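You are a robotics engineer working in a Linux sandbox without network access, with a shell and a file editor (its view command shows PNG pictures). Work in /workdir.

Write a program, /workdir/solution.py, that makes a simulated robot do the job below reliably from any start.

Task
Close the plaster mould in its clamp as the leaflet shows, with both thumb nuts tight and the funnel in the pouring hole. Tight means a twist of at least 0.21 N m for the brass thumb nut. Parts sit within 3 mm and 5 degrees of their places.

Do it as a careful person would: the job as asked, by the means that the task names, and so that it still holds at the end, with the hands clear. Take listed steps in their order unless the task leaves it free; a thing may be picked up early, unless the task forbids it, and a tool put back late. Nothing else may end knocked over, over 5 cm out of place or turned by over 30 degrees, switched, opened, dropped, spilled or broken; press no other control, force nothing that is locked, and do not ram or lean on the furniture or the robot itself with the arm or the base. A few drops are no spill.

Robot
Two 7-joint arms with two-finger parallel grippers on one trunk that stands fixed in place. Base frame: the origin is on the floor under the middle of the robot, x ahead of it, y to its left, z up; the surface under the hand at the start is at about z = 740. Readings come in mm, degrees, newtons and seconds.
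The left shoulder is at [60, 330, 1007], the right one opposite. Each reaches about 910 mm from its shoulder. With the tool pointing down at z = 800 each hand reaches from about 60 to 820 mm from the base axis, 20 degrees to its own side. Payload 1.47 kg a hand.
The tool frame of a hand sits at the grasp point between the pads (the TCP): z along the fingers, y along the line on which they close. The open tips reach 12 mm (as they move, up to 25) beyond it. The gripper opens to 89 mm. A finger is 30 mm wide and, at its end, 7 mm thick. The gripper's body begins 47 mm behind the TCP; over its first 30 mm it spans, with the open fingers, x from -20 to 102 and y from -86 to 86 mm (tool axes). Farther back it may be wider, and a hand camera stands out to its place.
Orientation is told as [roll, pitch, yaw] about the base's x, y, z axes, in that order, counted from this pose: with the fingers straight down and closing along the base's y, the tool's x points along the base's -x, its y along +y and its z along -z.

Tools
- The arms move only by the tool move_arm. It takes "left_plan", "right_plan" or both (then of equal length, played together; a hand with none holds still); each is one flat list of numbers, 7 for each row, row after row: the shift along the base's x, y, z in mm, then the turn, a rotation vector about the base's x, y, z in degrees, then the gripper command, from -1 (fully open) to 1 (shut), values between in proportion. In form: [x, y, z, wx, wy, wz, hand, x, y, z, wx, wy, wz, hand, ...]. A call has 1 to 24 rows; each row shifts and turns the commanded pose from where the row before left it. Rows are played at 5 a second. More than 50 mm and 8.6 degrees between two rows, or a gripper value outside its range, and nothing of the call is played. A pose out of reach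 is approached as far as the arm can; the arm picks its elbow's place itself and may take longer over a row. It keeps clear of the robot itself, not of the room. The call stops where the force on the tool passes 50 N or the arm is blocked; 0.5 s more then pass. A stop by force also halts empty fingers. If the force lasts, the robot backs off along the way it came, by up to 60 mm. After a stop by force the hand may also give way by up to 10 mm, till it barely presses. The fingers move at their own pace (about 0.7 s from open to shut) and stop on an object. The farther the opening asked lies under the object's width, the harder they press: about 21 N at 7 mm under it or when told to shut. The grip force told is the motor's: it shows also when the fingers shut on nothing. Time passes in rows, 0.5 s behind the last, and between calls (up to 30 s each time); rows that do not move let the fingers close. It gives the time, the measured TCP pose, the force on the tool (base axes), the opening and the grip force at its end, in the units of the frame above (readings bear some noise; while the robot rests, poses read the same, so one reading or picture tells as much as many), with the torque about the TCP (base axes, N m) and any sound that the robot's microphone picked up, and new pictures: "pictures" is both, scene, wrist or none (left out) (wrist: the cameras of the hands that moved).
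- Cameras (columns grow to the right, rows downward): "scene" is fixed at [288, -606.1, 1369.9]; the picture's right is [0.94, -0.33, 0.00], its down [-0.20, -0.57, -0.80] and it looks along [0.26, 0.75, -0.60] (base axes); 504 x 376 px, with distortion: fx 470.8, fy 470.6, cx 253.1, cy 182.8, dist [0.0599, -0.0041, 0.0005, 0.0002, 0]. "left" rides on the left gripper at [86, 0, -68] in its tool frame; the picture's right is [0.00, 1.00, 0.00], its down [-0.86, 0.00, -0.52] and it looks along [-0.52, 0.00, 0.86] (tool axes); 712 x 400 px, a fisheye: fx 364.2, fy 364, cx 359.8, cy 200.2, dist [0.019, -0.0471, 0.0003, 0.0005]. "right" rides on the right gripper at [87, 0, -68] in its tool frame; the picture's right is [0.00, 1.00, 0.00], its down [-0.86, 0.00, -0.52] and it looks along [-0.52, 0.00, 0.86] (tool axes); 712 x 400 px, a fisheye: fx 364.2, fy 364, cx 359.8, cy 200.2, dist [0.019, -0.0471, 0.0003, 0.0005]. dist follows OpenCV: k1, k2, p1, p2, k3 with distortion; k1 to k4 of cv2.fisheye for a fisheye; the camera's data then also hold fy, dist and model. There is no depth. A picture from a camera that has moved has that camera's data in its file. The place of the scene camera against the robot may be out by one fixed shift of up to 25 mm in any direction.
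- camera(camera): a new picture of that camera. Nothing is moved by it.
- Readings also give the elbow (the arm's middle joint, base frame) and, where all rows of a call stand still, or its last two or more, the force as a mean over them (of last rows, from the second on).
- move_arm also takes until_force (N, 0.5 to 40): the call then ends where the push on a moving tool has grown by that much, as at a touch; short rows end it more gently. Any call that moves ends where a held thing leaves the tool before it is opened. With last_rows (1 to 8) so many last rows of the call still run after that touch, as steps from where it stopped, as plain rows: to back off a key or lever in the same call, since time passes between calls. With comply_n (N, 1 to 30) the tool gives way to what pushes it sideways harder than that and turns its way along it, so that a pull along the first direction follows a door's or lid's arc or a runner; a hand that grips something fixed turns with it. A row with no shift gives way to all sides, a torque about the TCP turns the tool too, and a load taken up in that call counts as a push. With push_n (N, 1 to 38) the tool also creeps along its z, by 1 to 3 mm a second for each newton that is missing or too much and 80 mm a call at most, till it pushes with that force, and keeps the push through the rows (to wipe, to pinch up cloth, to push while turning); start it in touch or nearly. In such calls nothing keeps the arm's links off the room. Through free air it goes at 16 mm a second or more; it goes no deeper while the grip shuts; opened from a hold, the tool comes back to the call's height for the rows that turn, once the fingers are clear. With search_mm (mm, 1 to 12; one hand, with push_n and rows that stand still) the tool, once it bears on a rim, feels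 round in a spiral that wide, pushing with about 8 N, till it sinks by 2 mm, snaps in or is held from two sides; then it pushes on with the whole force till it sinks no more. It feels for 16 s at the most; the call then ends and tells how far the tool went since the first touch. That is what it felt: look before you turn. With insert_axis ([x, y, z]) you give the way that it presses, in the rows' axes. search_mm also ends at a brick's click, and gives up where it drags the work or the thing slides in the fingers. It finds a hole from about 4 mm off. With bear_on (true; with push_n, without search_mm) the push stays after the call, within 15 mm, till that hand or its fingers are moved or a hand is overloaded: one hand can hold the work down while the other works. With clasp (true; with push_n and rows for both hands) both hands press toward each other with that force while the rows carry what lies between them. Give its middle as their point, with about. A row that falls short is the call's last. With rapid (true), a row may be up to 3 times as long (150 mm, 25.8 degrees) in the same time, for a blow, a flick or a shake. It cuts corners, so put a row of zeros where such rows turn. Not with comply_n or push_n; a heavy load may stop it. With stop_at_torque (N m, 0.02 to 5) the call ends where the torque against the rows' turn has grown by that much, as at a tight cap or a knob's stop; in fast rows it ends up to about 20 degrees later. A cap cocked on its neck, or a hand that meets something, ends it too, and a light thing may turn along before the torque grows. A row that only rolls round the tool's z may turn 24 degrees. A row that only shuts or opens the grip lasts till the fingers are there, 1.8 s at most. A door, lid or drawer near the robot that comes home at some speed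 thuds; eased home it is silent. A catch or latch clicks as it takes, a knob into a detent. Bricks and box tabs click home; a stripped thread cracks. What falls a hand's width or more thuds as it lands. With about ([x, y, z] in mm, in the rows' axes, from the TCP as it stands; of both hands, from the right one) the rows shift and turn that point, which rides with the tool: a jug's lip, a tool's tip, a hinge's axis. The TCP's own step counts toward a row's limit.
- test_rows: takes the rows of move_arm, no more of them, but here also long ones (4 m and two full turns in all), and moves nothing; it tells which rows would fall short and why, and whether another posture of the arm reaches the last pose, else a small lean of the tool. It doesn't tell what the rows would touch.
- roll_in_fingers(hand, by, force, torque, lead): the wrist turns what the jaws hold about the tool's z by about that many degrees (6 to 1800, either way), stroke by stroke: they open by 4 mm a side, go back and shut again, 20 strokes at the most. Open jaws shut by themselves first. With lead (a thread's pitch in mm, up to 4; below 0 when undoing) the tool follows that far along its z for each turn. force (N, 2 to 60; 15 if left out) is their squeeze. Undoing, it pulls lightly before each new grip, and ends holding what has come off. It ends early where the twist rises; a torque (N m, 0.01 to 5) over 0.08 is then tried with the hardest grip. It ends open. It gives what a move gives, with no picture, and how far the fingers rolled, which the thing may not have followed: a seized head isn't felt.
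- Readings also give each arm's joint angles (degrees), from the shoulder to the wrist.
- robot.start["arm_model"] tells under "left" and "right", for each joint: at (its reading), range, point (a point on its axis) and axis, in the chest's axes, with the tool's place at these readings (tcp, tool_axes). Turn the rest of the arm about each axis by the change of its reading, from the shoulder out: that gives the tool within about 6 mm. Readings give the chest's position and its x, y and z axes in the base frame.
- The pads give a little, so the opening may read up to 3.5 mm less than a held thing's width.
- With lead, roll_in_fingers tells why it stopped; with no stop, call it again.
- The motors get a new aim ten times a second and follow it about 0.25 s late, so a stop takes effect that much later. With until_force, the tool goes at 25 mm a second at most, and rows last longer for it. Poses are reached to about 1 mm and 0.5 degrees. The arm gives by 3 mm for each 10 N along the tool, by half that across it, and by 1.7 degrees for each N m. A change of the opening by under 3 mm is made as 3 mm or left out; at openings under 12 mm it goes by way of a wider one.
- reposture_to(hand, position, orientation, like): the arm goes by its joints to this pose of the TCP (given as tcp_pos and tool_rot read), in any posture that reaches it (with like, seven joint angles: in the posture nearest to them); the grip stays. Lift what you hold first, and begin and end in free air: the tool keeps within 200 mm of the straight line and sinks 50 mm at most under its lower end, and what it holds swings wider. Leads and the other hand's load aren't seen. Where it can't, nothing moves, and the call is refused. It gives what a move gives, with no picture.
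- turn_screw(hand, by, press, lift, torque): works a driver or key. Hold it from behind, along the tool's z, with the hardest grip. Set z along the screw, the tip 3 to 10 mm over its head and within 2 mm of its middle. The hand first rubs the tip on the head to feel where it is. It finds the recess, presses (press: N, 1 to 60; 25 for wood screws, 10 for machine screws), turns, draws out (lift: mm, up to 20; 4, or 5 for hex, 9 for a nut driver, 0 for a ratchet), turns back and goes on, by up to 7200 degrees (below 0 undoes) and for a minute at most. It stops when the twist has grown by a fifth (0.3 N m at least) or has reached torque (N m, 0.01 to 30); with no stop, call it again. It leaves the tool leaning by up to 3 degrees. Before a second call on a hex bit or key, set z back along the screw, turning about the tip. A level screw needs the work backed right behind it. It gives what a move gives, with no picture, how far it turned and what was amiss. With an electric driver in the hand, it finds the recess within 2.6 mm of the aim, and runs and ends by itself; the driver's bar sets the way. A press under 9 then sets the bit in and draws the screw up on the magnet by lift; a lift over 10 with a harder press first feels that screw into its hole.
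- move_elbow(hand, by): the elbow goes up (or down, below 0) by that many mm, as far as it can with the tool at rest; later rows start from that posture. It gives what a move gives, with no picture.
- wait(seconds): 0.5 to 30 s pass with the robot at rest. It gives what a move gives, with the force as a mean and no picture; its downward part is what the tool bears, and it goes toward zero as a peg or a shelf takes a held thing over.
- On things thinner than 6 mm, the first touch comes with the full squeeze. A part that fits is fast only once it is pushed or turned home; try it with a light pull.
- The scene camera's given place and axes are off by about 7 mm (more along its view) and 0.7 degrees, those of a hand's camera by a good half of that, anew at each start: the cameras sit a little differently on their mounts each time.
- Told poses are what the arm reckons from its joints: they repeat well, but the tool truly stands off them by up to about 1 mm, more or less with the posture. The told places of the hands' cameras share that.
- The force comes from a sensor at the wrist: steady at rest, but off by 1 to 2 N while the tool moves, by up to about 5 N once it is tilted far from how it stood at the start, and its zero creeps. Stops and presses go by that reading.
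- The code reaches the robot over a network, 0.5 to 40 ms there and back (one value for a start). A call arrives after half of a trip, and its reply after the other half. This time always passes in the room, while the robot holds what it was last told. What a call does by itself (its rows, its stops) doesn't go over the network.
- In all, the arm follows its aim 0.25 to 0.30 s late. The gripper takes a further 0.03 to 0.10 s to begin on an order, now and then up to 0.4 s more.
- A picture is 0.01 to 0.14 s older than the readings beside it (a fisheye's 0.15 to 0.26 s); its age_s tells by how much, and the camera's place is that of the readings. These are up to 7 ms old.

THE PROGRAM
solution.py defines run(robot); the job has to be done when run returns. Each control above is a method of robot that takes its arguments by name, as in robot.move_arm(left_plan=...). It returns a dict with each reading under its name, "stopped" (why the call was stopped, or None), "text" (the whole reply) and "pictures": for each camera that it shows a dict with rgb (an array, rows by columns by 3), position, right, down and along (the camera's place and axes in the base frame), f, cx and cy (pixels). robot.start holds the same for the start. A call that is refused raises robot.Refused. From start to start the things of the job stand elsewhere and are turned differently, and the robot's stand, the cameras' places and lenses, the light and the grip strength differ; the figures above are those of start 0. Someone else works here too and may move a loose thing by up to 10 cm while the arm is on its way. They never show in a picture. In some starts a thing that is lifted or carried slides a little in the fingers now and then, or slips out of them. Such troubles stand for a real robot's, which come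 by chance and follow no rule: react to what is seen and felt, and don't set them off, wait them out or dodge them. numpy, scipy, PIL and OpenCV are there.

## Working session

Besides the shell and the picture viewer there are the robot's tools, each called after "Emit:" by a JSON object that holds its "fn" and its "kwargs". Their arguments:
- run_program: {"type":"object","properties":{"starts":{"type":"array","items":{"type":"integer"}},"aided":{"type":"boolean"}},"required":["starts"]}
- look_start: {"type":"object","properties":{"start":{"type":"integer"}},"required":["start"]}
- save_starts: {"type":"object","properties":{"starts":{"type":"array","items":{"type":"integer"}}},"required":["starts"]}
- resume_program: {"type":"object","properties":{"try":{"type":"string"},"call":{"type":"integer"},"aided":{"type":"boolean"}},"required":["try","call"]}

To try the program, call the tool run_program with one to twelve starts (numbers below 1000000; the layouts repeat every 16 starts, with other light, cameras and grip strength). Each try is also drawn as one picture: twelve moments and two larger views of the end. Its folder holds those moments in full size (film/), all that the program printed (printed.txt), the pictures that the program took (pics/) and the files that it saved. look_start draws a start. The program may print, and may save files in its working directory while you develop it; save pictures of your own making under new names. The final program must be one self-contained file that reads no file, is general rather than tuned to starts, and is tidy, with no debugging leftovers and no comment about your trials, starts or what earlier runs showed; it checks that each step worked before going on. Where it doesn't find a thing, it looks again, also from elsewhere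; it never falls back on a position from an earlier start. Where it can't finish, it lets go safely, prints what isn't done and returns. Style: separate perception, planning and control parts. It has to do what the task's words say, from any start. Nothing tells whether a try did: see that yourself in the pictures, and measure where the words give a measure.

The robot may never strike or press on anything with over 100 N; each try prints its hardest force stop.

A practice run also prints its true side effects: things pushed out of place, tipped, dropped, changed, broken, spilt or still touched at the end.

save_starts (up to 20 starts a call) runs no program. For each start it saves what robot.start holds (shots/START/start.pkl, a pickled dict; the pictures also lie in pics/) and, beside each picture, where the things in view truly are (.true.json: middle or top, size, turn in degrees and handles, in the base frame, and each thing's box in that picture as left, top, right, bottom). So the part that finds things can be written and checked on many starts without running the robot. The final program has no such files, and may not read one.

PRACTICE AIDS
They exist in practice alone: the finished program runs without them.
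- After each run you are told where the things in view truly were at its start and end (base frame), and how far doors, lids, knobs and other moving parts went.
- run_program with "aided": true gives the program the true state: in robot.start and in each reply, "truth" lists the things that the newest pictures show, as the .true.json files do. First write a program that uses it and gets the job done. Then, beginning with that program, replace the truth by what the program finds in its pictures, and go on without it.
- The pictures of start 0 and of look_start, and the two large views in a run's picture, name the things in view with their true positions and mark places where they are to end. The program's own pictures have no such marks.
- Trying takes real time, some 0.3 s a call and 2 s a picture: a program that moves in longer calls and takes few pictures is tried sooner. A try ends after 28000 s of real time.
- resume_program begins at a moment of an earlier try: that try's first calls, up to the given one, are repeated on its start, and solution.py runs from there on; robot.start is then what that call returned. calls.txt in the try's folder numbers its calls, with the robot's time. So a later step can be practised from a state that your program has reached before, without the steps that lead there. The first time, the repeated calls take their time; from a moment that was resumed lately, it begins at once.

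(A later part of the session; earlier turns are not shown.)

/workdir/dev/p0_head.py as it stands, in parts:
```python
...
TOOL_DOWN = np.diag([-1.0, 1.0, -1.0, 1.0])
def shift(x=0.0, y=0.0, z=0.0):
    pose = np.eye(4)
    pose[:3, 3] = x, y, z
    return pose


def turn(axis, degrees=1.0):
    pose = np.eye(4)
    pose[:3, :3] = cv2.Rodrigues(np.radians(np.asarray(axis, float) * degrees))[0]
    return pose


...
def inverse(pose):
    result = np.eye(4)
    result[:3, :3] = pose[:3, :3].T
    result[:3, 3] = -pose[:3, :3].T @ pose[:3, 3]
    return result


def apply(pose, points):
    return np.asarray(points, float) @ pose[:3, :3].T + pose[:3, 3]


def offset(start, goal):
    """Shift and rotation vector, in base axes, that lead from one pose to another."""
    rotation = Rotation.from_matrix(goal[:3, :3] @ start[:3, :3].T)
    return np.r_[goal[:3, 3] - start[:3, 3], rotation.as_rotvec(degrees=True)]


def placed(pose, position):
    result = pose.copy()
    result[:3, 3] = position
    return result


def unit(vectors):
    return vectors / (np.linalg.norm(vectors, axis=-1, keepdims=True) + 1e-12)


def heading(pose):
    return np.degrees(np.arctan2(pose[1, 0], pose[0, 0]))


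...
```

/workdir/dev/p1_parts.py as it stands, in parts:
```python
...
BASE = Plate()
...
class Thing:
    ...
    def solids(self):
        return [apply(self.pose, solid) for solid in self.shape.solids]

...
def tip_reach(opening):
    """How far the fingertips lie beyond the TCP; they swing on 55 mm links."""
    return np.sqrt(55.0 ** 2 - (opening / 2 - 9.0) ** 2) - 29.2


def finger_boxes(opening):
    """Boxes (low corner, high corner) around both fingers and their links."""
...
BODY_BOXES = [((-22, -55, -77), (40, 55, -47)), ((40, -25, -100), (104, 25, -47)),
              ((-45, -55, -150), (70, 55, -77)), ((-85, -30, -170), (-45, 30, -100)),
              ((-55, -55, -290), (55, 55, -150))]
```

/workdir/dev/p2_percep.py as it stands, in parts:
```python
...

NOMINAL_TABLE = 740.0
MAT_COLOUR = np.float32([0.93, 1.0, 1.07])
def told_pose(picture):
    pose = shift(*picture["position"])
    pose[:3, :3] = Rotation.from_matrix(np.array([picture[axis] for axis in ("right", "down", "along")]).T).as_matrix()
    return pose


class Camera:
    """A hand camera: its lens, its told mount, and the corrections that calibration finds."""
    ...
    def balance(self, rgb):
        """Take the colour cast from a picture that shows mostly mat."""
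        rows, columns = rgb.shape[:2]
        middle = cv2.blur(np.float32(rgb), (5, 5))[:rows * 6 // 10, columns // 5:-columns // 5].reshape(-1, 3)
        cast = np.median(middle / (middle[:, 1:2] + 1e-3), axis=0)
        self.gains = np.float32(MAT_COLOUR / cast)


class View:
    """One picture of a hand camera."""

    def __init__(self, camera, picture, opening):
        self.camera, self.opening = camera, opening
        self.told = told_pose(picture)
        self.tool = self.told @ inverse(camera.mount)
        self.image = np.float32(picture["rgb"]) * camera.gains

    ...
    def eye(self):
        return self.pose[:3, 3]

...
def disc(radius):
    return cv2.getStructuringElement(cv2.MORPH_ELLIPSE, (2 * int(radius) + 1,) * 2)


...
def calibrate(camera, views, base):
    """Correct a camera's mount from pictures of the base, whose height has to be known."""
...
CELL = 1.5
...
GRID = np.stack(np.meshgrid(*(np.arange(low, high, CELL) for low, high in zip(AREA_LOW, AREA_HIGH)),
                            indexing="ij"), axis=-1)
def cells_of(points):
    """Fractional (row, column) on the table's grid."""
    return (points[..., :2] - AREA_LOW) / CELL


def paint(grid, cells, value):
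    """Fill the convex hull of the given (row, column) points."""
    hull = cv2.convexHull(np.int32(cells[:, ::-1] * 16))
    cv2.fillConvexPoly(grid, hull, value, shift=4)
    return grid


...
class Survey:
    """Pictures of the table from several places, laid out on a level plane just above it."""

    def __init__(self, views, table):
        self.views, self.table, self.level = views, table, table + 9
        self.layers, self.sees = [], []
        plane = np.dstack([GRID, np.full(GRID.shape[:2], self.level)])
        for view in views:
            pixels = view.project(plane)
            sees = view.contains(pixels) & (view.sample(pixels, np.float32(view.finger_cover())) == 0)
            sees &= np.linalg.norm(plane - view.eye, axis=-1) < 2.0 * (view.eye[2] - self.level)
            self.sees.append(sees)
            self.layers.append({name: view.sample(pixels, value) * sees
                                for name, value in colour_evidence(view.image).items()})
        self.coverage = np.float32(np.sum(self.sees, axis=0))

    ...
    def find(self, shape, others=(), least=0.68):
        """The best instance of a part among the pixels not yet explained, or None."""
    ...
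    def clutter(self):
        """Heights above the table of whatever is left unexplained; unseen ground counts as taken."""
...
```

```bash
cd /workdir/dev; sed -i 's/NOMINAL_TABLE = 740.0/TABLE = 740.0/' p2_percep.py
python3 - <<'E'
s=open('p2_percep.py').read()
s=s.replace('''    def __init__(self, views, table):
        self.views, self.table, self.level = views, table, table + 9
''','''    level = TABLE + 9

    def __init__(self, views):
        self.views = views
''').replace('self.table','TABLE')
s=s.replace('''    def __init__(self, camera, picture, opening):
        self.camera, self.opening = camera, opening
        self.told = told_pose(picture)
''','''    def __init__(self, camera, picture, opening, datum):
        self.camera, self.opening = camera, opening
        self.told = shift(z=datum) @ told_pose(picture)
''')
open('p2_percep.py','w').write(s)
E
cat > p3_plan.py <<'E'

# ======================================================================================
# Planning
# ======================================================================================


class Chain:
    """The kinematics of one arm, solved for postures with the elbow up."""

    def __init__(self, start, side):
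        model = start["arm_model"][side]
        chest = shift(*start["chest position"])
        chest[:3, :3] = np.array(start["chest axes"]).T
        self.home, self.limits = np.array(model["at"]), np.array(model["range"])
        self.points = apply(chest, model["point"])
        self.axes = unit(np.array(model["axis"]) @ chest[:3, :3].T)
        tool = shift(*model["tcp"])
        tool[:3, :3] = Rotation.from_matrix(np.array(model["tool_axes"]).T).as_matrix()
        self.tool = chest @ tool
        self.shoulder = self.points[0]
        self.outward = np.sign(self.shoulder[1])

    def forward(self, joints):
        """The tool's pose, and a point and the axis of each joint."""
        spins = Rotation.from_rotvec(self.axes * (joints - self.home)[:, None], degrees=True).as_matrix()
        pose, points, axes = np.eye(4), np.empty((7, 3)), np.empty((7, 3))
        for k, (spin, point) in enumerate(zip(spins, self.points)):
            points[k], axes[k] = pose[:3, :3] @ point + pose[:3, 3], pose[:3, :3] @ self.axes[k]
            pose[:3, :3] = pose[:3, :3] @ spin
            pose[:3, 3] = points[k] - pose[:3, :3] @ point
        return pose @ self.tool, points, axes

    def solve(self, goal):
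        """Joint angles for a tool pose, or None where it is not comfortably within reach."""
        wrist = apply(goal, -247 * Z) - self.shoulder
        if np.linalg.norm(wrist) > 724:
            return None
        joints = np.array([-self.outward * np.degrees(np.arctan2(wrist[1], wrist[0])), 30, 0, 85, 0, 65, 0])
        pose, _, axes = self.forward(joints)
        twist = Rotation.from_matrix(goal[:3, :3] @ pose[:3, :3].T).as_quat(canonical=True)
        joints[6] = np.degrees(2 * np.arctan2(twist[:3] @ axes[6], twist[3]))
        for _ in range(25):
            pose, points, axes = self.forward(joints)
            error = np.r_[offset(pose, goal), -joints[2]] * (1, 1, 1, 3.5, 3.5, 3.5, 3.5)
            if np.abs(error).max() < 0.2:
                joints[6] = (joints[6] + 180) % 360 - 180
                inside = np.all((joints > self.limits[:, 0] + 7) & (joints < self.limits[:, 1] - 7))
                return joints if inside and joints[3] > 32 and joints[5] > 12 and points[4, 2] > TABLE + 110 else None
            slopes = np.vstack([np.radians(np.cross(axes, pose[:3, 3] - points).T), 3.5 * axes.T, 3.5 * np.eye(7)[2]])
            step = np.linalg.solve(slopes.T @ slopes + 0.005 * np.eye(7), slopes.T @ error)
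            joints = joints + step * min(1.0, 25 / np.abs(step).max())
        return None

    @staticmethod
    def strain(joints):
        """A cost for postures near the wrist's end stops or with the arm nearly straight."""
        return (max(abs(joints[6]) - 140, 0) / 15) ** 2 + (max(55 - joints[3], 0) / 15) ** 2 + (joints[4] / 100) ** 2

    def sweep(self, start, joints, goal, goal_joints):
        """Poses on the straight line to the goal, turned as the joints would turn the tool."""
        count = int(max(np.linalg.norm(goal[:3, 3] - start[:3, 3]) / 15, np.abs(goal_joints - joints).max() / 5)) + 1
        first, last = (offset(self.forward(q)[0], pose)[3:] for q, pose in ((joints, start), (goal_joints, goal)))
        poses = []
        for share in np.arange(1, count + 1) / count:
            pose = turn(first + share * (last - first)) @ self.forward(joints + share * (goal_joints - joints))[0]
            poses.append(placed(pose, start[:3, 3] + share * (goal[:3, 3] - start[:3, 3])))
        return poses


def box_skin(low, high, spacing):
    axes = [np.linspace(a, b, int(np.ceil((b - a) / spacing)) + 1) for a, b in zip(low, high)]
    points = np.stack(np.meshgrid(*axes), axis=-1).reshape(-1, 3)
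    return points[np.any(np.isclose(points, low) | np.isclose(points, high), axis=1)]


def gripper_skin(*openings):
    """Points on the gripper's surface, with the fingers at each of the given openings."""
    skins = [box_skin(low, high, 4.0 if high[2] > 0 else 7.0) for width in openings for low, high in finger_boxes(width)]
    return np.vstack(skins + [box_skin(low, high, 8.0 if high[2] > -60 else 18.0) for low, high in BODY_BOXES])


def part_skin(shape):
    vertices = np.vstack(shape.solids)
    return vertices if shape.turned else box_skin(vertices.min(axis=0), vertices.max(axis=0), 6.0)


class Terrain:
    """How high the things on the table stand, for keeping clear of them."""

    MARGINS = (1, 2, 3, 5, 8)
    COSTS = (np.inf, 25.0, 8.0, 3.0, 0.7, 0.0)

    def __init__(self, clutter, things):
        self.heights = clutter.copy()
        for solid in (solid for thing in things for solid in thing.solids()):
            top = paint(np.zeros_like(clutter), cells_of(solid), float(solid[:, 2].max() - TABLE))
            np.maximum(self.heights, top, out=self.heights)
        self.grown = [cv2.dilate(self.heights, disc(margin)) for margin in self.MARGINS]

    def headroom(self, points, level=-1):
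        """The least height of the points above the things within a margin around them."""
        rows, columns = np.clip(cells_of(points).round().astype(int), 0, np.array(self.heights.shape) - 1).T
        return (points[:, 2] - TABLE - self.grown[level][rows, columns]).min()

    def crowding(self, points):
        """A cost for how close the points come to things beside them; infinite if they touch."""
        level = 0
        while level < len(self.MARGINS) and self.headroom(points, level) > 0.9:
            level += 1
        return self.COSTS[level]

    def free_spots(self, radius):
        room = cv2.distanceTransform(np.uint8(self.heights == 0), cv2.DIST_L2, 5) * CELL
        return GRID[::16, ::16][room[::16, ::16] > radius]

E
cat > p4_ctrl.py <<'E'

# ======================================================================================
# Control
# ======================================================================================

FULLY_OPEN = 88.8


class Trouble(Exception):
    """A step did not go as planned; the job may be taken up again after a new look."""


class Arm:
    """One arm with its gripper and camera. Heights are counted so that the table lies at TABLE."""

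    def __init__(self, robot, side):
        self.robot, self.side = robot, side
        self.chain = Chain(robot.start, side)
        self.datum = 0.0
        self.read(robot.start)
        self.aim = self.pose
        self.asked_opening = FULLY_OPEN
        self.camera = Camera(robot.start["pictures"][side], self.pose)
        self.camera.balance(robot.start["pictures"][side]["rgb"])

    def read(self, reply):
        self.reply = reply
        self.pose = shift(z=self.datum) @ shift(*reply[self.side + "_tcp_pos"])
        self.pose[:3, :3] = Rotation.from_euler("xyz", reply[self.side + "_tool_rot"], degrees=True).as_matrix()
        self.pose = self.pose @ TOOL_DOWN
        self.joints = np.array(reply[self.side + "_joint angles"])
        self.force = np.array(reply[self.side + "_wrist_force"])
        self.moment = np.array(reply[self.side + "_moment"])
        self.opening = reply[self.side + "_width"]
        return reply["stopped"]

    def play(self, steps, **options):
        """Play rows of shift and turn; returns why the robot stopped early, or None."""
        command = float(np.clip(1 - 2 * self.asked_opening / FULLY_OPEN, -1, 1))
        for first in range(0, len(steps), 24):
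            rows = steps[first:first + 24]
            plan = [value for step in rows for value in (*map(float, step), command)]
            stopped = self.read(self.robot.move_arm(**{self.side + "_plan": plan}, **options))
            if stopped:
                self.aim = self.pose
                return stopped
            for step in rows:
                self.aim = placed(turn(step[3:]) @ self.aim, self.aim[:3, 3] + step[:3])
        return None

    def follow(self, poses, stride=40.0, **options):
        """Go through the poses, `stride` mm a row at most."""
        steps = []
        for start, goal in zip([self.aim, *poses], poses):
            step = offset(start, goal)
            count = int(max(np.linalg.norm(step[:3]) / stride, np.linalg.norm(step[3:]) / 8.0)) + 1
            steps += [step / count] * count
        return self.play(steps, **options)

    def go(self, *poses, stride=40.0):
        """Move through free air."""
        stopped = self.follow(poses, stride)
        if stopped:
            raise Trouble(f"the {self.side} arm was {stopped}")
        if np.linalg.norm(offset(self.pose, poses[-1])) > 6:
            self.aim = self.pose
            raise Trouble(f"the {self.side} arm fell short of its pose")

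    def feel(self, goal, force=3.0, stride=1.5):
        """Creep toward a pose until the tool meets something; returns whether it did."""
        stopped = self.follow([goal], stride, until_force=force)
        if stopped and "as was asked" not in stopped:
            raise Trouble(f"the {self.side} arm was {stopped}")
        return bool(stopped)

    def settle(self, goal, across=0.3, height=0.7, angle=0.35, tries=8):
        """Work off the error that the joints' friction leaves."""
        self.go(goal, stride=15.0)
        for _ in range(tries):
            error = offset(self.pose, goal)
            if np.hypot(*error[:2]) < across and abs(error[2]) < height and np.linalg.norm(error[3:]) < angle:
                break
            if self.play([0.6 * error]):
                raise Trouble(f"the {self.side} arm was stopped while settling")
            self.aim = goal

    def travel(self, goal):
        """Go by the joints to a pose in free air, into the posture with the elbow up."""
        joints = self.chain.solve(goal)
        if joints is None:
            raise Trouble(f"a pose is out of the {self.side} arm's reach")
        angles = Rotation.from_matrix((goal @ TOOL_DOWN)[:3, :3]).as_euler("xyz", degrees=True)
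        try:
            stopped = self.read(self.robot.reposture_to(
                hand=self.side, position=(goal[:3, 3] - self.datum * Z).tolist(),
                orientation=angles.tolist(), like=joints.tolist()))
        except self.robot.Refused:
            return self.go(*self.chain.sweep(self.aim, self.joints, goal, joints))
        self.aim = self.pose if stopped else goal
        if stopped:
            raise Trouble(f"the {self.side} arm was {stopped}")

    def grip(self, opening):
        self.asked_opening = opening
        self.play([np.zeros(6)])

    def rest(self):
        self.read(self.robot.wait(seconds=0.5))

    def look(self):
        self.rest()
        picture = self.robot.camera(camera=self.side)["pictures"][self.side]
        return View(self.camera, picture, self.opening, self.datum)

    def upright(self, x, y, z, yaw):
        """A pose with the fingers down; the yaw counts outward, which is the way the wrist can turn."""
        return shift(x, y, z) @ turn(Z, self.chain.outward * yaw) @ TOOL_DOWN

    def mirrored(self, x, y, z, yaw):
        return self.upright(x, self.chain.outward * y, z, yaw)

E
cat > x_survey.py <<'E'
import pickle, time
np.set_printoptions(precision=2, suppress=True, linewidth=170)
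PARK = (380, 330, 1080, 40)
OVERVIEWS = [(480, 30, 1010, 10), (400, 70, 1060, 10), (570, 90, 990, 10)]
SURVEY_POSES = [(660, 80, 930, 5), (520, 80, 930, 5), (370, 70, 930, 5), (370, 250, 930, 15), (520, 310, 930, 20), (690, 280, 930, 20)]
def run(robot):
    arms = [Arm(robot, s) for s in ('left', 'right')]
    for a in arms: a.travel(a.mirrored(*PARK))
    out = {}; views = []
    for a in arms:
        for ov in OVERVIEWS:
            a.travel(a.mirrored(*ov)); top = a.look()
            sv = Survey([top]); base = sv.find(BASE, least=0.6)
            if base: break
        print(a.side, 'base', base.pose[:3, 3], heading(base.pose), sv.rating)
        c = base.pose[:3, 3]
        to = (a.chain.shoulder - c) * (1, 1, 0); d = np.linalg.norm(to)
        spot = c + unit(to) * max(0, d - 660)
        cal = [top]
        for yaw in (170, 90, 10):
            a.travel(a.upright(*spot[:2], 880, yaw)); cal.append(a.look())
        fit = calibrate(a.camera, cal, base); base.pose = fit.pose
        print('cal', offset(np.eye(4), a.camera.correction), fit.support, fit.count, base.pose[:3, 3], heading(base.pose))
        side = np.sign(apply(inverse(base.pose), a.chain.shoulder)[1])
        p = apply(base.pose, (0, 18 * side, BASE.height + tip_reach(0)))
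        a.grip(0)
        a.go(a.upright(*p[:2], 860, 10), a.upright(*p[:2], p[2] + 10, 10))
        hit = a.feel(a.upright(*p[:2], p[2] - 12, 10), 2.0, 1.0); a.rest()
        print('touch', hit, a.pose[2, 3] - p[2], a.force)
        a.go(shift(z=110) @ a.aim); a.grip(FULLY_OPEN)
        sur = []
        for sp in SURVEY_POSES:
            a.travel(a.mirrored(*sp)); sur.append(a.look())
        a.travel(a.mirrored(*PARK))
        pack = lambda v: dict(told=v.told, rgb=np.uint8((v.image / a.camera.gains).round()), opening=v.opening)
        out[a.side] = dict(cal=[pack(v) for v in cal], sur=[pack(v) for v in sur], cam=dict(a.camera.__dict__), base=base.pose)
    pickle.dump(out, open('survey.pkl', 'wb'))
E
cat p0_head.py p1_parts.py p2_percep.py p3_plan.py p4_ctrl.py x_survey.py > ../solution.py
```

```text
(no output)
```

Emit:
{"fn": "run_program", "kwargs": {"starts": [3,5]}}

```text
start 3: the program ran to its end; ended at 89 s after 76 calls; force stops 0; side effects: none; picture: runs/008_start3/film.png
truly, at the start (base frame, mm): mould clamp base middle [575.0, -60.0, 774.0], turned -90.0 degrees; blue mould half middle [348.0, 7.0, 749.0], turned 60.0 degrees; pink mould half middle [383.0, -154.0, 749.0], turned -66.0 degrees; clamp bar middle [544.0, -269.0, 745.0], turned 95.0 degrees; brass guide pin middle [721.0, -49.0, 754.0], turned 137.0 degrees; brass guide pin middle [635.0, 259.0, 745.0], turned -106.0 degrees; small yellow funnel middle [437.0, 7.0, 760.0], turned 70.0 degrees; brass thumb nut middle [757.0, -337.0, 747.0], turned -32.0 degrees; brass thumb nut middle [718.0, 193.0, 747.0], turned -121.0 degrees; pin holder middle [576.0, 192.0, 750.0], turned -98.0 degrees; fresh square cast middle [810.0, 350.0, 746.0], turned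 178.0 degrees; fresh square cast middle [900.0, 300.0, 746.0], turned 94.0 degrees; fresh square cast middle [890.0, 390.0, 746.0], turned 87.0 degrees; short upright panel middle [532.0, -515.0, 778.0], turned -90.0 degrees; short upright panel middle [574.0, -515.0, 778.0], turned -90.0 degrees
truly, at the end (base frame, mm): mould clamp base middle [575.0, -60.0, 774.0], turned -90.0 degrees; blue mould half middle [348.0, 7.0, 749.0], turned 60.0 degrees; pink mould half middle [383.0, -154.0, 749.0], turned -66.0 degrees; clamp bar middle [544.0, -269.0, 745.0], turned 95.0 degrees; brass guide pin middle [721.0, -49.0, 754.0], turned 137.0 degrees; brass guide pin middle [635.0, 259.0, 745.0], turned -106.0 degrees; small yellow funnel middle [437.0, 7.0, 760.0], turned 70.0 degrees; brass thumb nut middle [757.0, -337.0, 747.0], turned -32.0 degrees; brass thumb nut middle [718.0, 193.0, 747.0], turned -121.0 degrees; short upright panel middle [532.0, -515.0, 778.0], turned -90.0 degrees; short upright panel middle [574.0, -515.0, 778.0], turned -90.0 degrees; pin holder middle [576.0, 192.0, 750.0], turned -98.0 degrees; short upright panel middle [616.0, -515.0, 778.0], turned -90.0 degrees; panel holder middle [595.0, -515.0, 748.0], turned -90.0 degrees
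left base [579.04 -58.44 740.  ] 90.33149961803609 0.725853931155489
cal [  1.87  -0.01 -11.14   0.36  -0.11  -0.13] 0.9814285714285714 1374 [574.99 -58.87 740.  ] 90.47103424153363
touch True -1.1593117554032233 [0.1 0.1 0.2]
right base [574.06 -63.65 740.  ] 90.34738195900066 0.8944776298839205
cal [ 3.81 -0.93 -2.75 -0.21 -0.08  0.34] 0.9788011695906432 1339 [574.69 -60.24 740.  ] 90.06053405682525
touch True -0.859072523231589 [0.  0.  0.2]

start 5: the program ran to its end; ended at 92 s after 76 calls; force stops 0; side effects: none; picture: runs/008_start5/film.png
truly, at the start (base frame, mm): mould clamp base middle [619.0, -11.0, 774.0], turned -60.0 degrees; blue mould half middle [395.0, 80.0, 749.0], turned -142.0 degrees; pink mould half middle [550.0, -239.0, 749.0], turned 39.0 degrees; clamp bar middle [769.0, -290.0, 745.0], turned 144.0 degrees; brass guide pin middle [608.0, 110.0, 754.0], turned 128.0 degrees; brass guide pin middle [771.0, -70.0, 754.0], turned 45.0 degrees; small yellow funnel middle [531.0, 220.0, 754.0], turned -151.0 degrees; brass thumb nut middle [674.0, 230.0, 747.0], turned -151.0 degrees; brass thumb nut middle [762.0, 48.0, 747.0], turned 59.0 degrees; pin holder middle [589.0, 248.0, 750.0], turned -83.0 degrees; short upright panel middle [582.0, -465.0, 778.0], turned -90.0 degrees; short upright panel middle [624.0, -465.0, 778.0], turned -90.0 degrees; short upright panel middle [666.0, -465.0, 778.0], turned -90.0 degrees; panel holder middle [645.0, -465.0, 748.0], turned -90.0 degrees
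truly, at the end (base frame, mm): mould clamp base middle [619.0, -11.0, 774.0], turned -60.0 degrees; blue mould half middle [395.0, 80.0, 749.0], turned -142.0 degrees; pink mould half middle [550.0, -239.0, 749.0], turned 39.0 degrees; clamp bar middle [769.0, -290.0, 745.0], turned 144.0 degrees; brass guide pin middle [608.0, 110.0, 754.0], turned 128.0 degrees; brass guide pin middle [771.0, -70.0, 754.0], turned 45.0 degrees; small yellow funnel middle [531.0, 220.0, 754.0], turned -151.0 degrees; brass thumb nut middle [674.0, 230.0, 747.0], turned -151.0 degrees; brass thumb nut middle [762.0, 48.0, 747.0], turned 59.0 degrees; short upright panel middle [582.0, -465.0, 778.0], turned -90.0 degrees; pin holder middle [589.0, 248.0, 750.0], turned -83.0 degrees; short upright panel middle [624.0, -465.0, 778.0], turned -90.0 degrees; short upright panel middle [666.0, -465.0, 778.0], turned -90.0 degrees; panel holder middle [645.0, -465.0, 748.0], turned -90.0 degrees
left base [618.19 -13.02 740.  ] 119.76165504537566 0.8771684053812152
cal [ 0.42 -0.98 -3.15 -0.11  0.11 -0.19] 0.989193083573487 1373 [617.84 -12.05 740.  ] 120.02804822633695
touch True -0.9587213141978737 [ 0.3 -0.5  0.1]
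right base [618.88  -9.7  740.  ] 119.91298787947945 0.8835933951757445
cal [-0.07  1.72 -2.57  0.13 -0.3  -0.08] 0.9906001446131598 1370 [619.35 -11.37 740.  ] 119.95336008459087
touch True -0.5576499742554688 [ 0.3 -0.4  0.5]
```

```bash
cd /workdir; ls; ls dev; wc -l dev/*.py; cat dev/p0_head.py dev/p1_parts.py
```

```text
dev
pics
runs
shots
solution.py
start0
cam.py
col.py
delta11_left.npy
delta11_right.npy
e1.py
e2.py
e3.py
e4.py
geo2.py
geo3.py
geo4.py
geo_fit.py
kin.py
p0_head.py
p1_parts.py
p2_percep.py
p3_plan.py
p4_ctrl.py
t_base.py
tools_truth.py
x_survey.py
xlib.py
   40 dev/cam.py
   25 dev/col.py
   11 dev/e1.py
   25 dev/e2.py
   32 dev/e3.py
   34 dev/e4.py
   24 dev/geo2.py
   16 dev/geo3.py
   45 dev/geo4.py
   59 dev/geo_fit.py
   34 dev/kin.py
   99 dev/p0_head.py
  151 dev/p1_parts.py
  368 dev/p2_percep.py
  115 dev/p3_plan.py
  121 dev/p4_ctrl.py
   18 dev/t_base.py
   10 dev/tools_truth.py
   37 dev/x_survey.py
   40 dev/xlib.py
 1304 total
"""Close the plaster mould in its clamp, step by step as the leaflet shows.

Lengths are in mm, angles in degrees and poses are 4 x 4 matrices in the base frame.
The file has four parts: geometry, perception, planning and control.
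"""
import itertools
from dataclasses import dataclass

import cv2
import numpy as np
from scipy import ndimage
from scipy.spatial.transform import Rotation

# ======================================================================================
# Geometry
# ======================================================================================

X, Y, Z = np.eye(3)
TOOL_DOWN = np.diag([-1.0, 1.0, -1.0, 1.0])


def shift(x=0.0, y=0.0, z=0.0):
    pose = np.eye(4)
    pose[:3, 3] = x, y, z
    return pose


def turn(axis, degrees=1.0):
    pose = np.eye(4)
    pose[:3, :3] = cv2.Rodrigues(np.radians(np.asarray(axis, float) * degrees))[0]
    return pose


def nudge(step):
    """The pose for a shift (first three numbers) and a rotation vector (last three)."""
    return shift(*step[:3]) @ turn(step[3:])


def inverse(pose):
    result = np.eye(4)
    result[:3, :3] = pose[:3, :3].T
    result[:3, 3] = -pose[:3, :3].T @ pose[:3, 3]
    return result


def apply(pose, points):
    return np.asarray(points, float) @ pose[:3, :3].T + pose[:3, 3]


def offset(start, goal):
    """Shift and rotation vector, in base axes, that lead from one pose to another."""
    rotation = Rotation.from_matrix(goal[:3, :3] @ start[:3, :3].T)
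    return np.r_[goal[:3, 3] - start[:3, 3], rotation.as_rotvec(degrees=True)]


def placed(pose, position):
    result = pose.copy()
    result[:3, 3] = position
    return result


def unit(vectors):
    return vectors / (np.linalg.norm(vectors, axis=-1, keepdims=True) + 1e-12)


def heading(pose):
    return np.degrees(np.arctan2(pose[1, 0], pose[0, 0]))


def angle_between(a, b):
    return np.degrees(np.arccos(np.clip(unit(a) @ unit(b), -1.0, 1.0)))


def ring(radius, z, count=36, x=0.0):
    angles = np.arange(count) * 2 * np.pi / count
    return np.c_[x + radius * np.cos(angles), radius * np.sin(angles), np.full(count, z)]


def rectangle(length, width, z):
    return np.array([[length, width, 0], [-length, width, 0], [-length, -width, 0], [length, -width, 0]]) / 2 + z * Z


def corners(low, high):
    return np.array(list(itertools.product(*zip(low, high))), float)


def along_loop(loop, spacing, margin=0.0):
    """Evenly spaced points on a closed polygon, each with the direction of its side."""
    sides = np.roll(loop, -1, axis=0) - loop
    lengths = np.linalg.norm(sides, axis=1)
    ends = np.cumsum(lengths)
    count = max(8, int(ends[-1] / spacing))
    marks = (np.arange(count) + 0.5) * ends[-1] / count
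    side = np.searchsorted(ends, marks)
    into = marks - (ends - lengths)[side]
    keep = (into >= margin) & (lengths[side] - into >= margin)
    directions = unit(sides)[side]
    return (loop[side] + directions * into[:, None])[keep], directions[keep]


# ---- The parts. Each has its origin in the middle of its underside, z up as in the leaflet.

LUMINANCE = (0.33, 0.34, 0.33)


def outline(vertices, eye):
    """The vertices on a convex solid's silhouette, anticlockwise as the eye sees them."""
    sight = unit(vertices.mean(axis=0) - eye)
    across = unit(np.cross(sight, np.eye(3)[np.argmin(np.abs(sight))]))
    rays = vertices - eye
    flat = np.c_[rays @ across, rays @ np.cross(across, sight)] / (rays @ sight)[:, None]
    return vertices[cv2.convexHull(np.float32(flat * 1000), returnPoints=False)[:, 0]]


def edge_set(points, directions, tint, drop=0.0):
    """Rows of point, direction, colour weights and height of the wall below the edge.

    Under the colour weights the picture is brighter on the left of the direction.
    """
    return np.c_[points, directions, np.tile([*tint, drop], (len(points), 1))]


class Slab:
    """A flat block with round holes along its middle, given as (x, radius)."""

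    turned = False

    def __init__(self, name, colour, tint, size, holes=(), cavity=None):
        self.name, self.colour = name, colour
        self.length, self.width, self.height = size
        self.solids = [corners((-self.length / 2, -self.width / 2, 0), (self.length / 2, self.width / 2, self.height))]
        self.rests = [np.eye(4)]
        self.rim = edge_set(*along_loop(rectangle(*size), 2.5, 2.0), tint, self.height)
        loops = [along_loop(ring(radius, self.height, x=x)[::-1], 1.5) for x, radius in holes]
        loops += [along_loop(rectangle(*cavity, self.height)[::-1], 3.0, 2.0)] if cavity else []
        self.marks = [edge_set(*loop, tint) for loop in loops]

    def edges(self, eye):
        return np.vstack([self.rim, *self.marks])


class Plate(Slab):
    """The clamp's base: a plate with two black fences and two studs."""

    def __init__(self):
        super().__init__("clamp base", "light", LUMINANCE, (170.0, 100.0, 12.0))
        self.rim[:, 9] = 0.0
        fence = np.array([[24.5, 31.6], [48.6, 31.6], [48.6, -31.6], [24.5, -31.6],
                          [24.5, -28.0], [45.0, -28.0], [45.0, 28.0], [24.5, 28.0]])
        loops = [np.c_[side * fence, np.full(8, self.height)] for side in (1, -1)]
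        self.fences = np.vstack([edge_set(*along_loop(loop, 2.5, 2.5), LUMINANCE) for loop in loops])
        for side in (1, -1):
            self.solids.append(np.vstack([ring(4.0, z, 12, side * STUD_X) for z in (0, STUD_TOP)]))
            self.solids.append(corners((side * 45, -32, 0), (side * 49, 32, 17)))
            self.solids += [corners((side * 24, y * 28, 0), (side * 49, y * 32, 17)) for y in (1, -1)]

    def edges(self, eye):
        fences = self.fences.copy()
        far_side = np.sum(np.cross(Z, fences[:, 3:6]) * (eye - fences[:, :3]), axis=1) < 0
        fences[far_side, 2] += FENCE_HEIGHT
        return np.vstack([self.rim, fences])


class Turned:
    """A round part made of convex pieces, each a list of (z, radius), with circles on its top."""

    turned = True

    def __init__(self, name, colour, tint, pieces, circles, tilts):
        self.name, self.colour, self.tint = name, colour, tint
        self.solids = [np.vstack([ring(radius, z) for z, radius in piece]) for piece in pieces]
        vertices = np.vstack(self.solids)
        self.width, self.height = 2 * vertices[:, 0].max(), vertices[:, 2].max()
        self.length = self.width
        self.circles = circles
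        self.rests = [shift(z=-apply(turn(Y, tilt), vertices)[:, 2].min()) @ turn(Y, tilt) for tilt in tilts]

    def edges(self, eye):
        loops = [outline(solid, eye) for solid in self.solids]
        sets = []
        for loop in loops:
            points, directions = along_loop(loop, 1.2)
            free = np.ones(len(points), bool)
            for other in loops:
                if other is not loop:
                    walls = unit(np.cross(np.roll(other, -1, axis=0) - eye, other - eye))
                    free &= ((points - eye) @ walls.T).min(axis=1) < -1.0
            sets.append(edge_set(points[free], directions[free], self.tint))
        if eye[2] > self.height + 15:
            for radius, sense in self.circles:
                points, directions = along_loop(ring(radius, self.height)[::sense], 1.2)
                near = np.sum(unit(points * (1, 1, 0)) * unit(eye - points), axis=1) > 0.3
                keep = near | (sense < 0)
                sets.append(edge_set(points[keep], directions[keep], LUMINANCE))
        return np.vstack(sets)


STUD_X, STUD_TOP, FENCE_HEIGHT = 64.0, 68.0, 4.6
PIN_X, PIN_DEPTH = 33.0, 14.0
WOOD, BRASS = (0.6, 0.6, -1.0), (0.55, 0.55, -1.0)

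BASE = Plate()
BLUE = Slab("blue half", "blue", (-1.0, 0.2, 1.0), (88.0, 54.0, 18.0), [(-PIN_X, 5.2), (PIN_X, 5.2)], (43.8, 35.8))
PINK = Slab("pink half", "pink", (1.4, -1.0, 0.0), (88.0, 54.0, 18.0), [(-PIN_X, 5.5), (0, 7.0), (PIN_X, 5.5)])
BAR = Slab("clamp bar", "warm", WOOD, (160.0, 40.0, 10.0), [(-STUD_X, 4.8), (0, 7.0), (STUD_X, 4.8)])
HOLDER = Slab("pin holder", "warm", WOOD, (160.0, 48.0, 21.0))
PIN = Turned("guide pin", "warm", BRASS, [[(0, 3.8), (3, 5.0), (25, 5.0), (28, 3.8)]], [], (0, 90))
NUT = Turned("thumb nut", "warm", BRASS, [[(4.5, 14.8), (15, 14.8)], [(0, 9.0), (4.5, 9.0)]],
             [(4.1, -1), (14.8, 1)], (0, 90, 180))
FUNNEL = Turned("funnel", "yellow", BRASS, [[(14.5, 9.0), (30, 21.0), (41, 21.0)], [(0, 6.0), (14.5, 6.0)]],
                [], (0, 63, 180))


@dataclass(eq=False)
class Thing:
    """A part where it was last seen."""

    shape: object
    pose: np.ndarray

    def solids(self):
        return [apply(self.pose, solid) for solid in self.shape.solids]

    def middle(self):
        return apply(self.pose, self.shape.height / 2 * Z)


# ---- The gripper, in its tool frame.

FINGER_HALF_WIDTH = 15.0


def tip_reach(opening):
    """How far the fingertips lie beyond the TCP; they swing on 55 mm links."""
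    return np.sqrt(55.0 ** 2 - (opening / 2 - 9.0) ** 2) - 29.2


def finger_boxes(opening):
    """Boxes (low corner, high corner) around both fingers and their links."""
    tip, inner = tip_reach(opening), opening / 2
    layers = [(0, 18, inner, 8), (18, 36, inner, 13), (36, 50, inner, 22), (50, 73, 0, inner + 38)]
    return [((-FINGER_HALF_WIDTH, min(side * y, side * (y + thick)), tip - far),
             (FINGER_HALF_WIDTH, max(side * y, side * (y + thick)), tip - near))
            for side in (1, -1) for near, far, y, thick in layers]


BODY_BOXES = [((-22, -55, -77), (40, 55, -47)), ((40, -25, -100), (104, 25, -47)),
              ((-45, -55, -150), (70, 55, -77)), ((-85, -30, -170), (-45, 30, -100)),
              ((-55, -55, -290), (55, 55, -150))]
```

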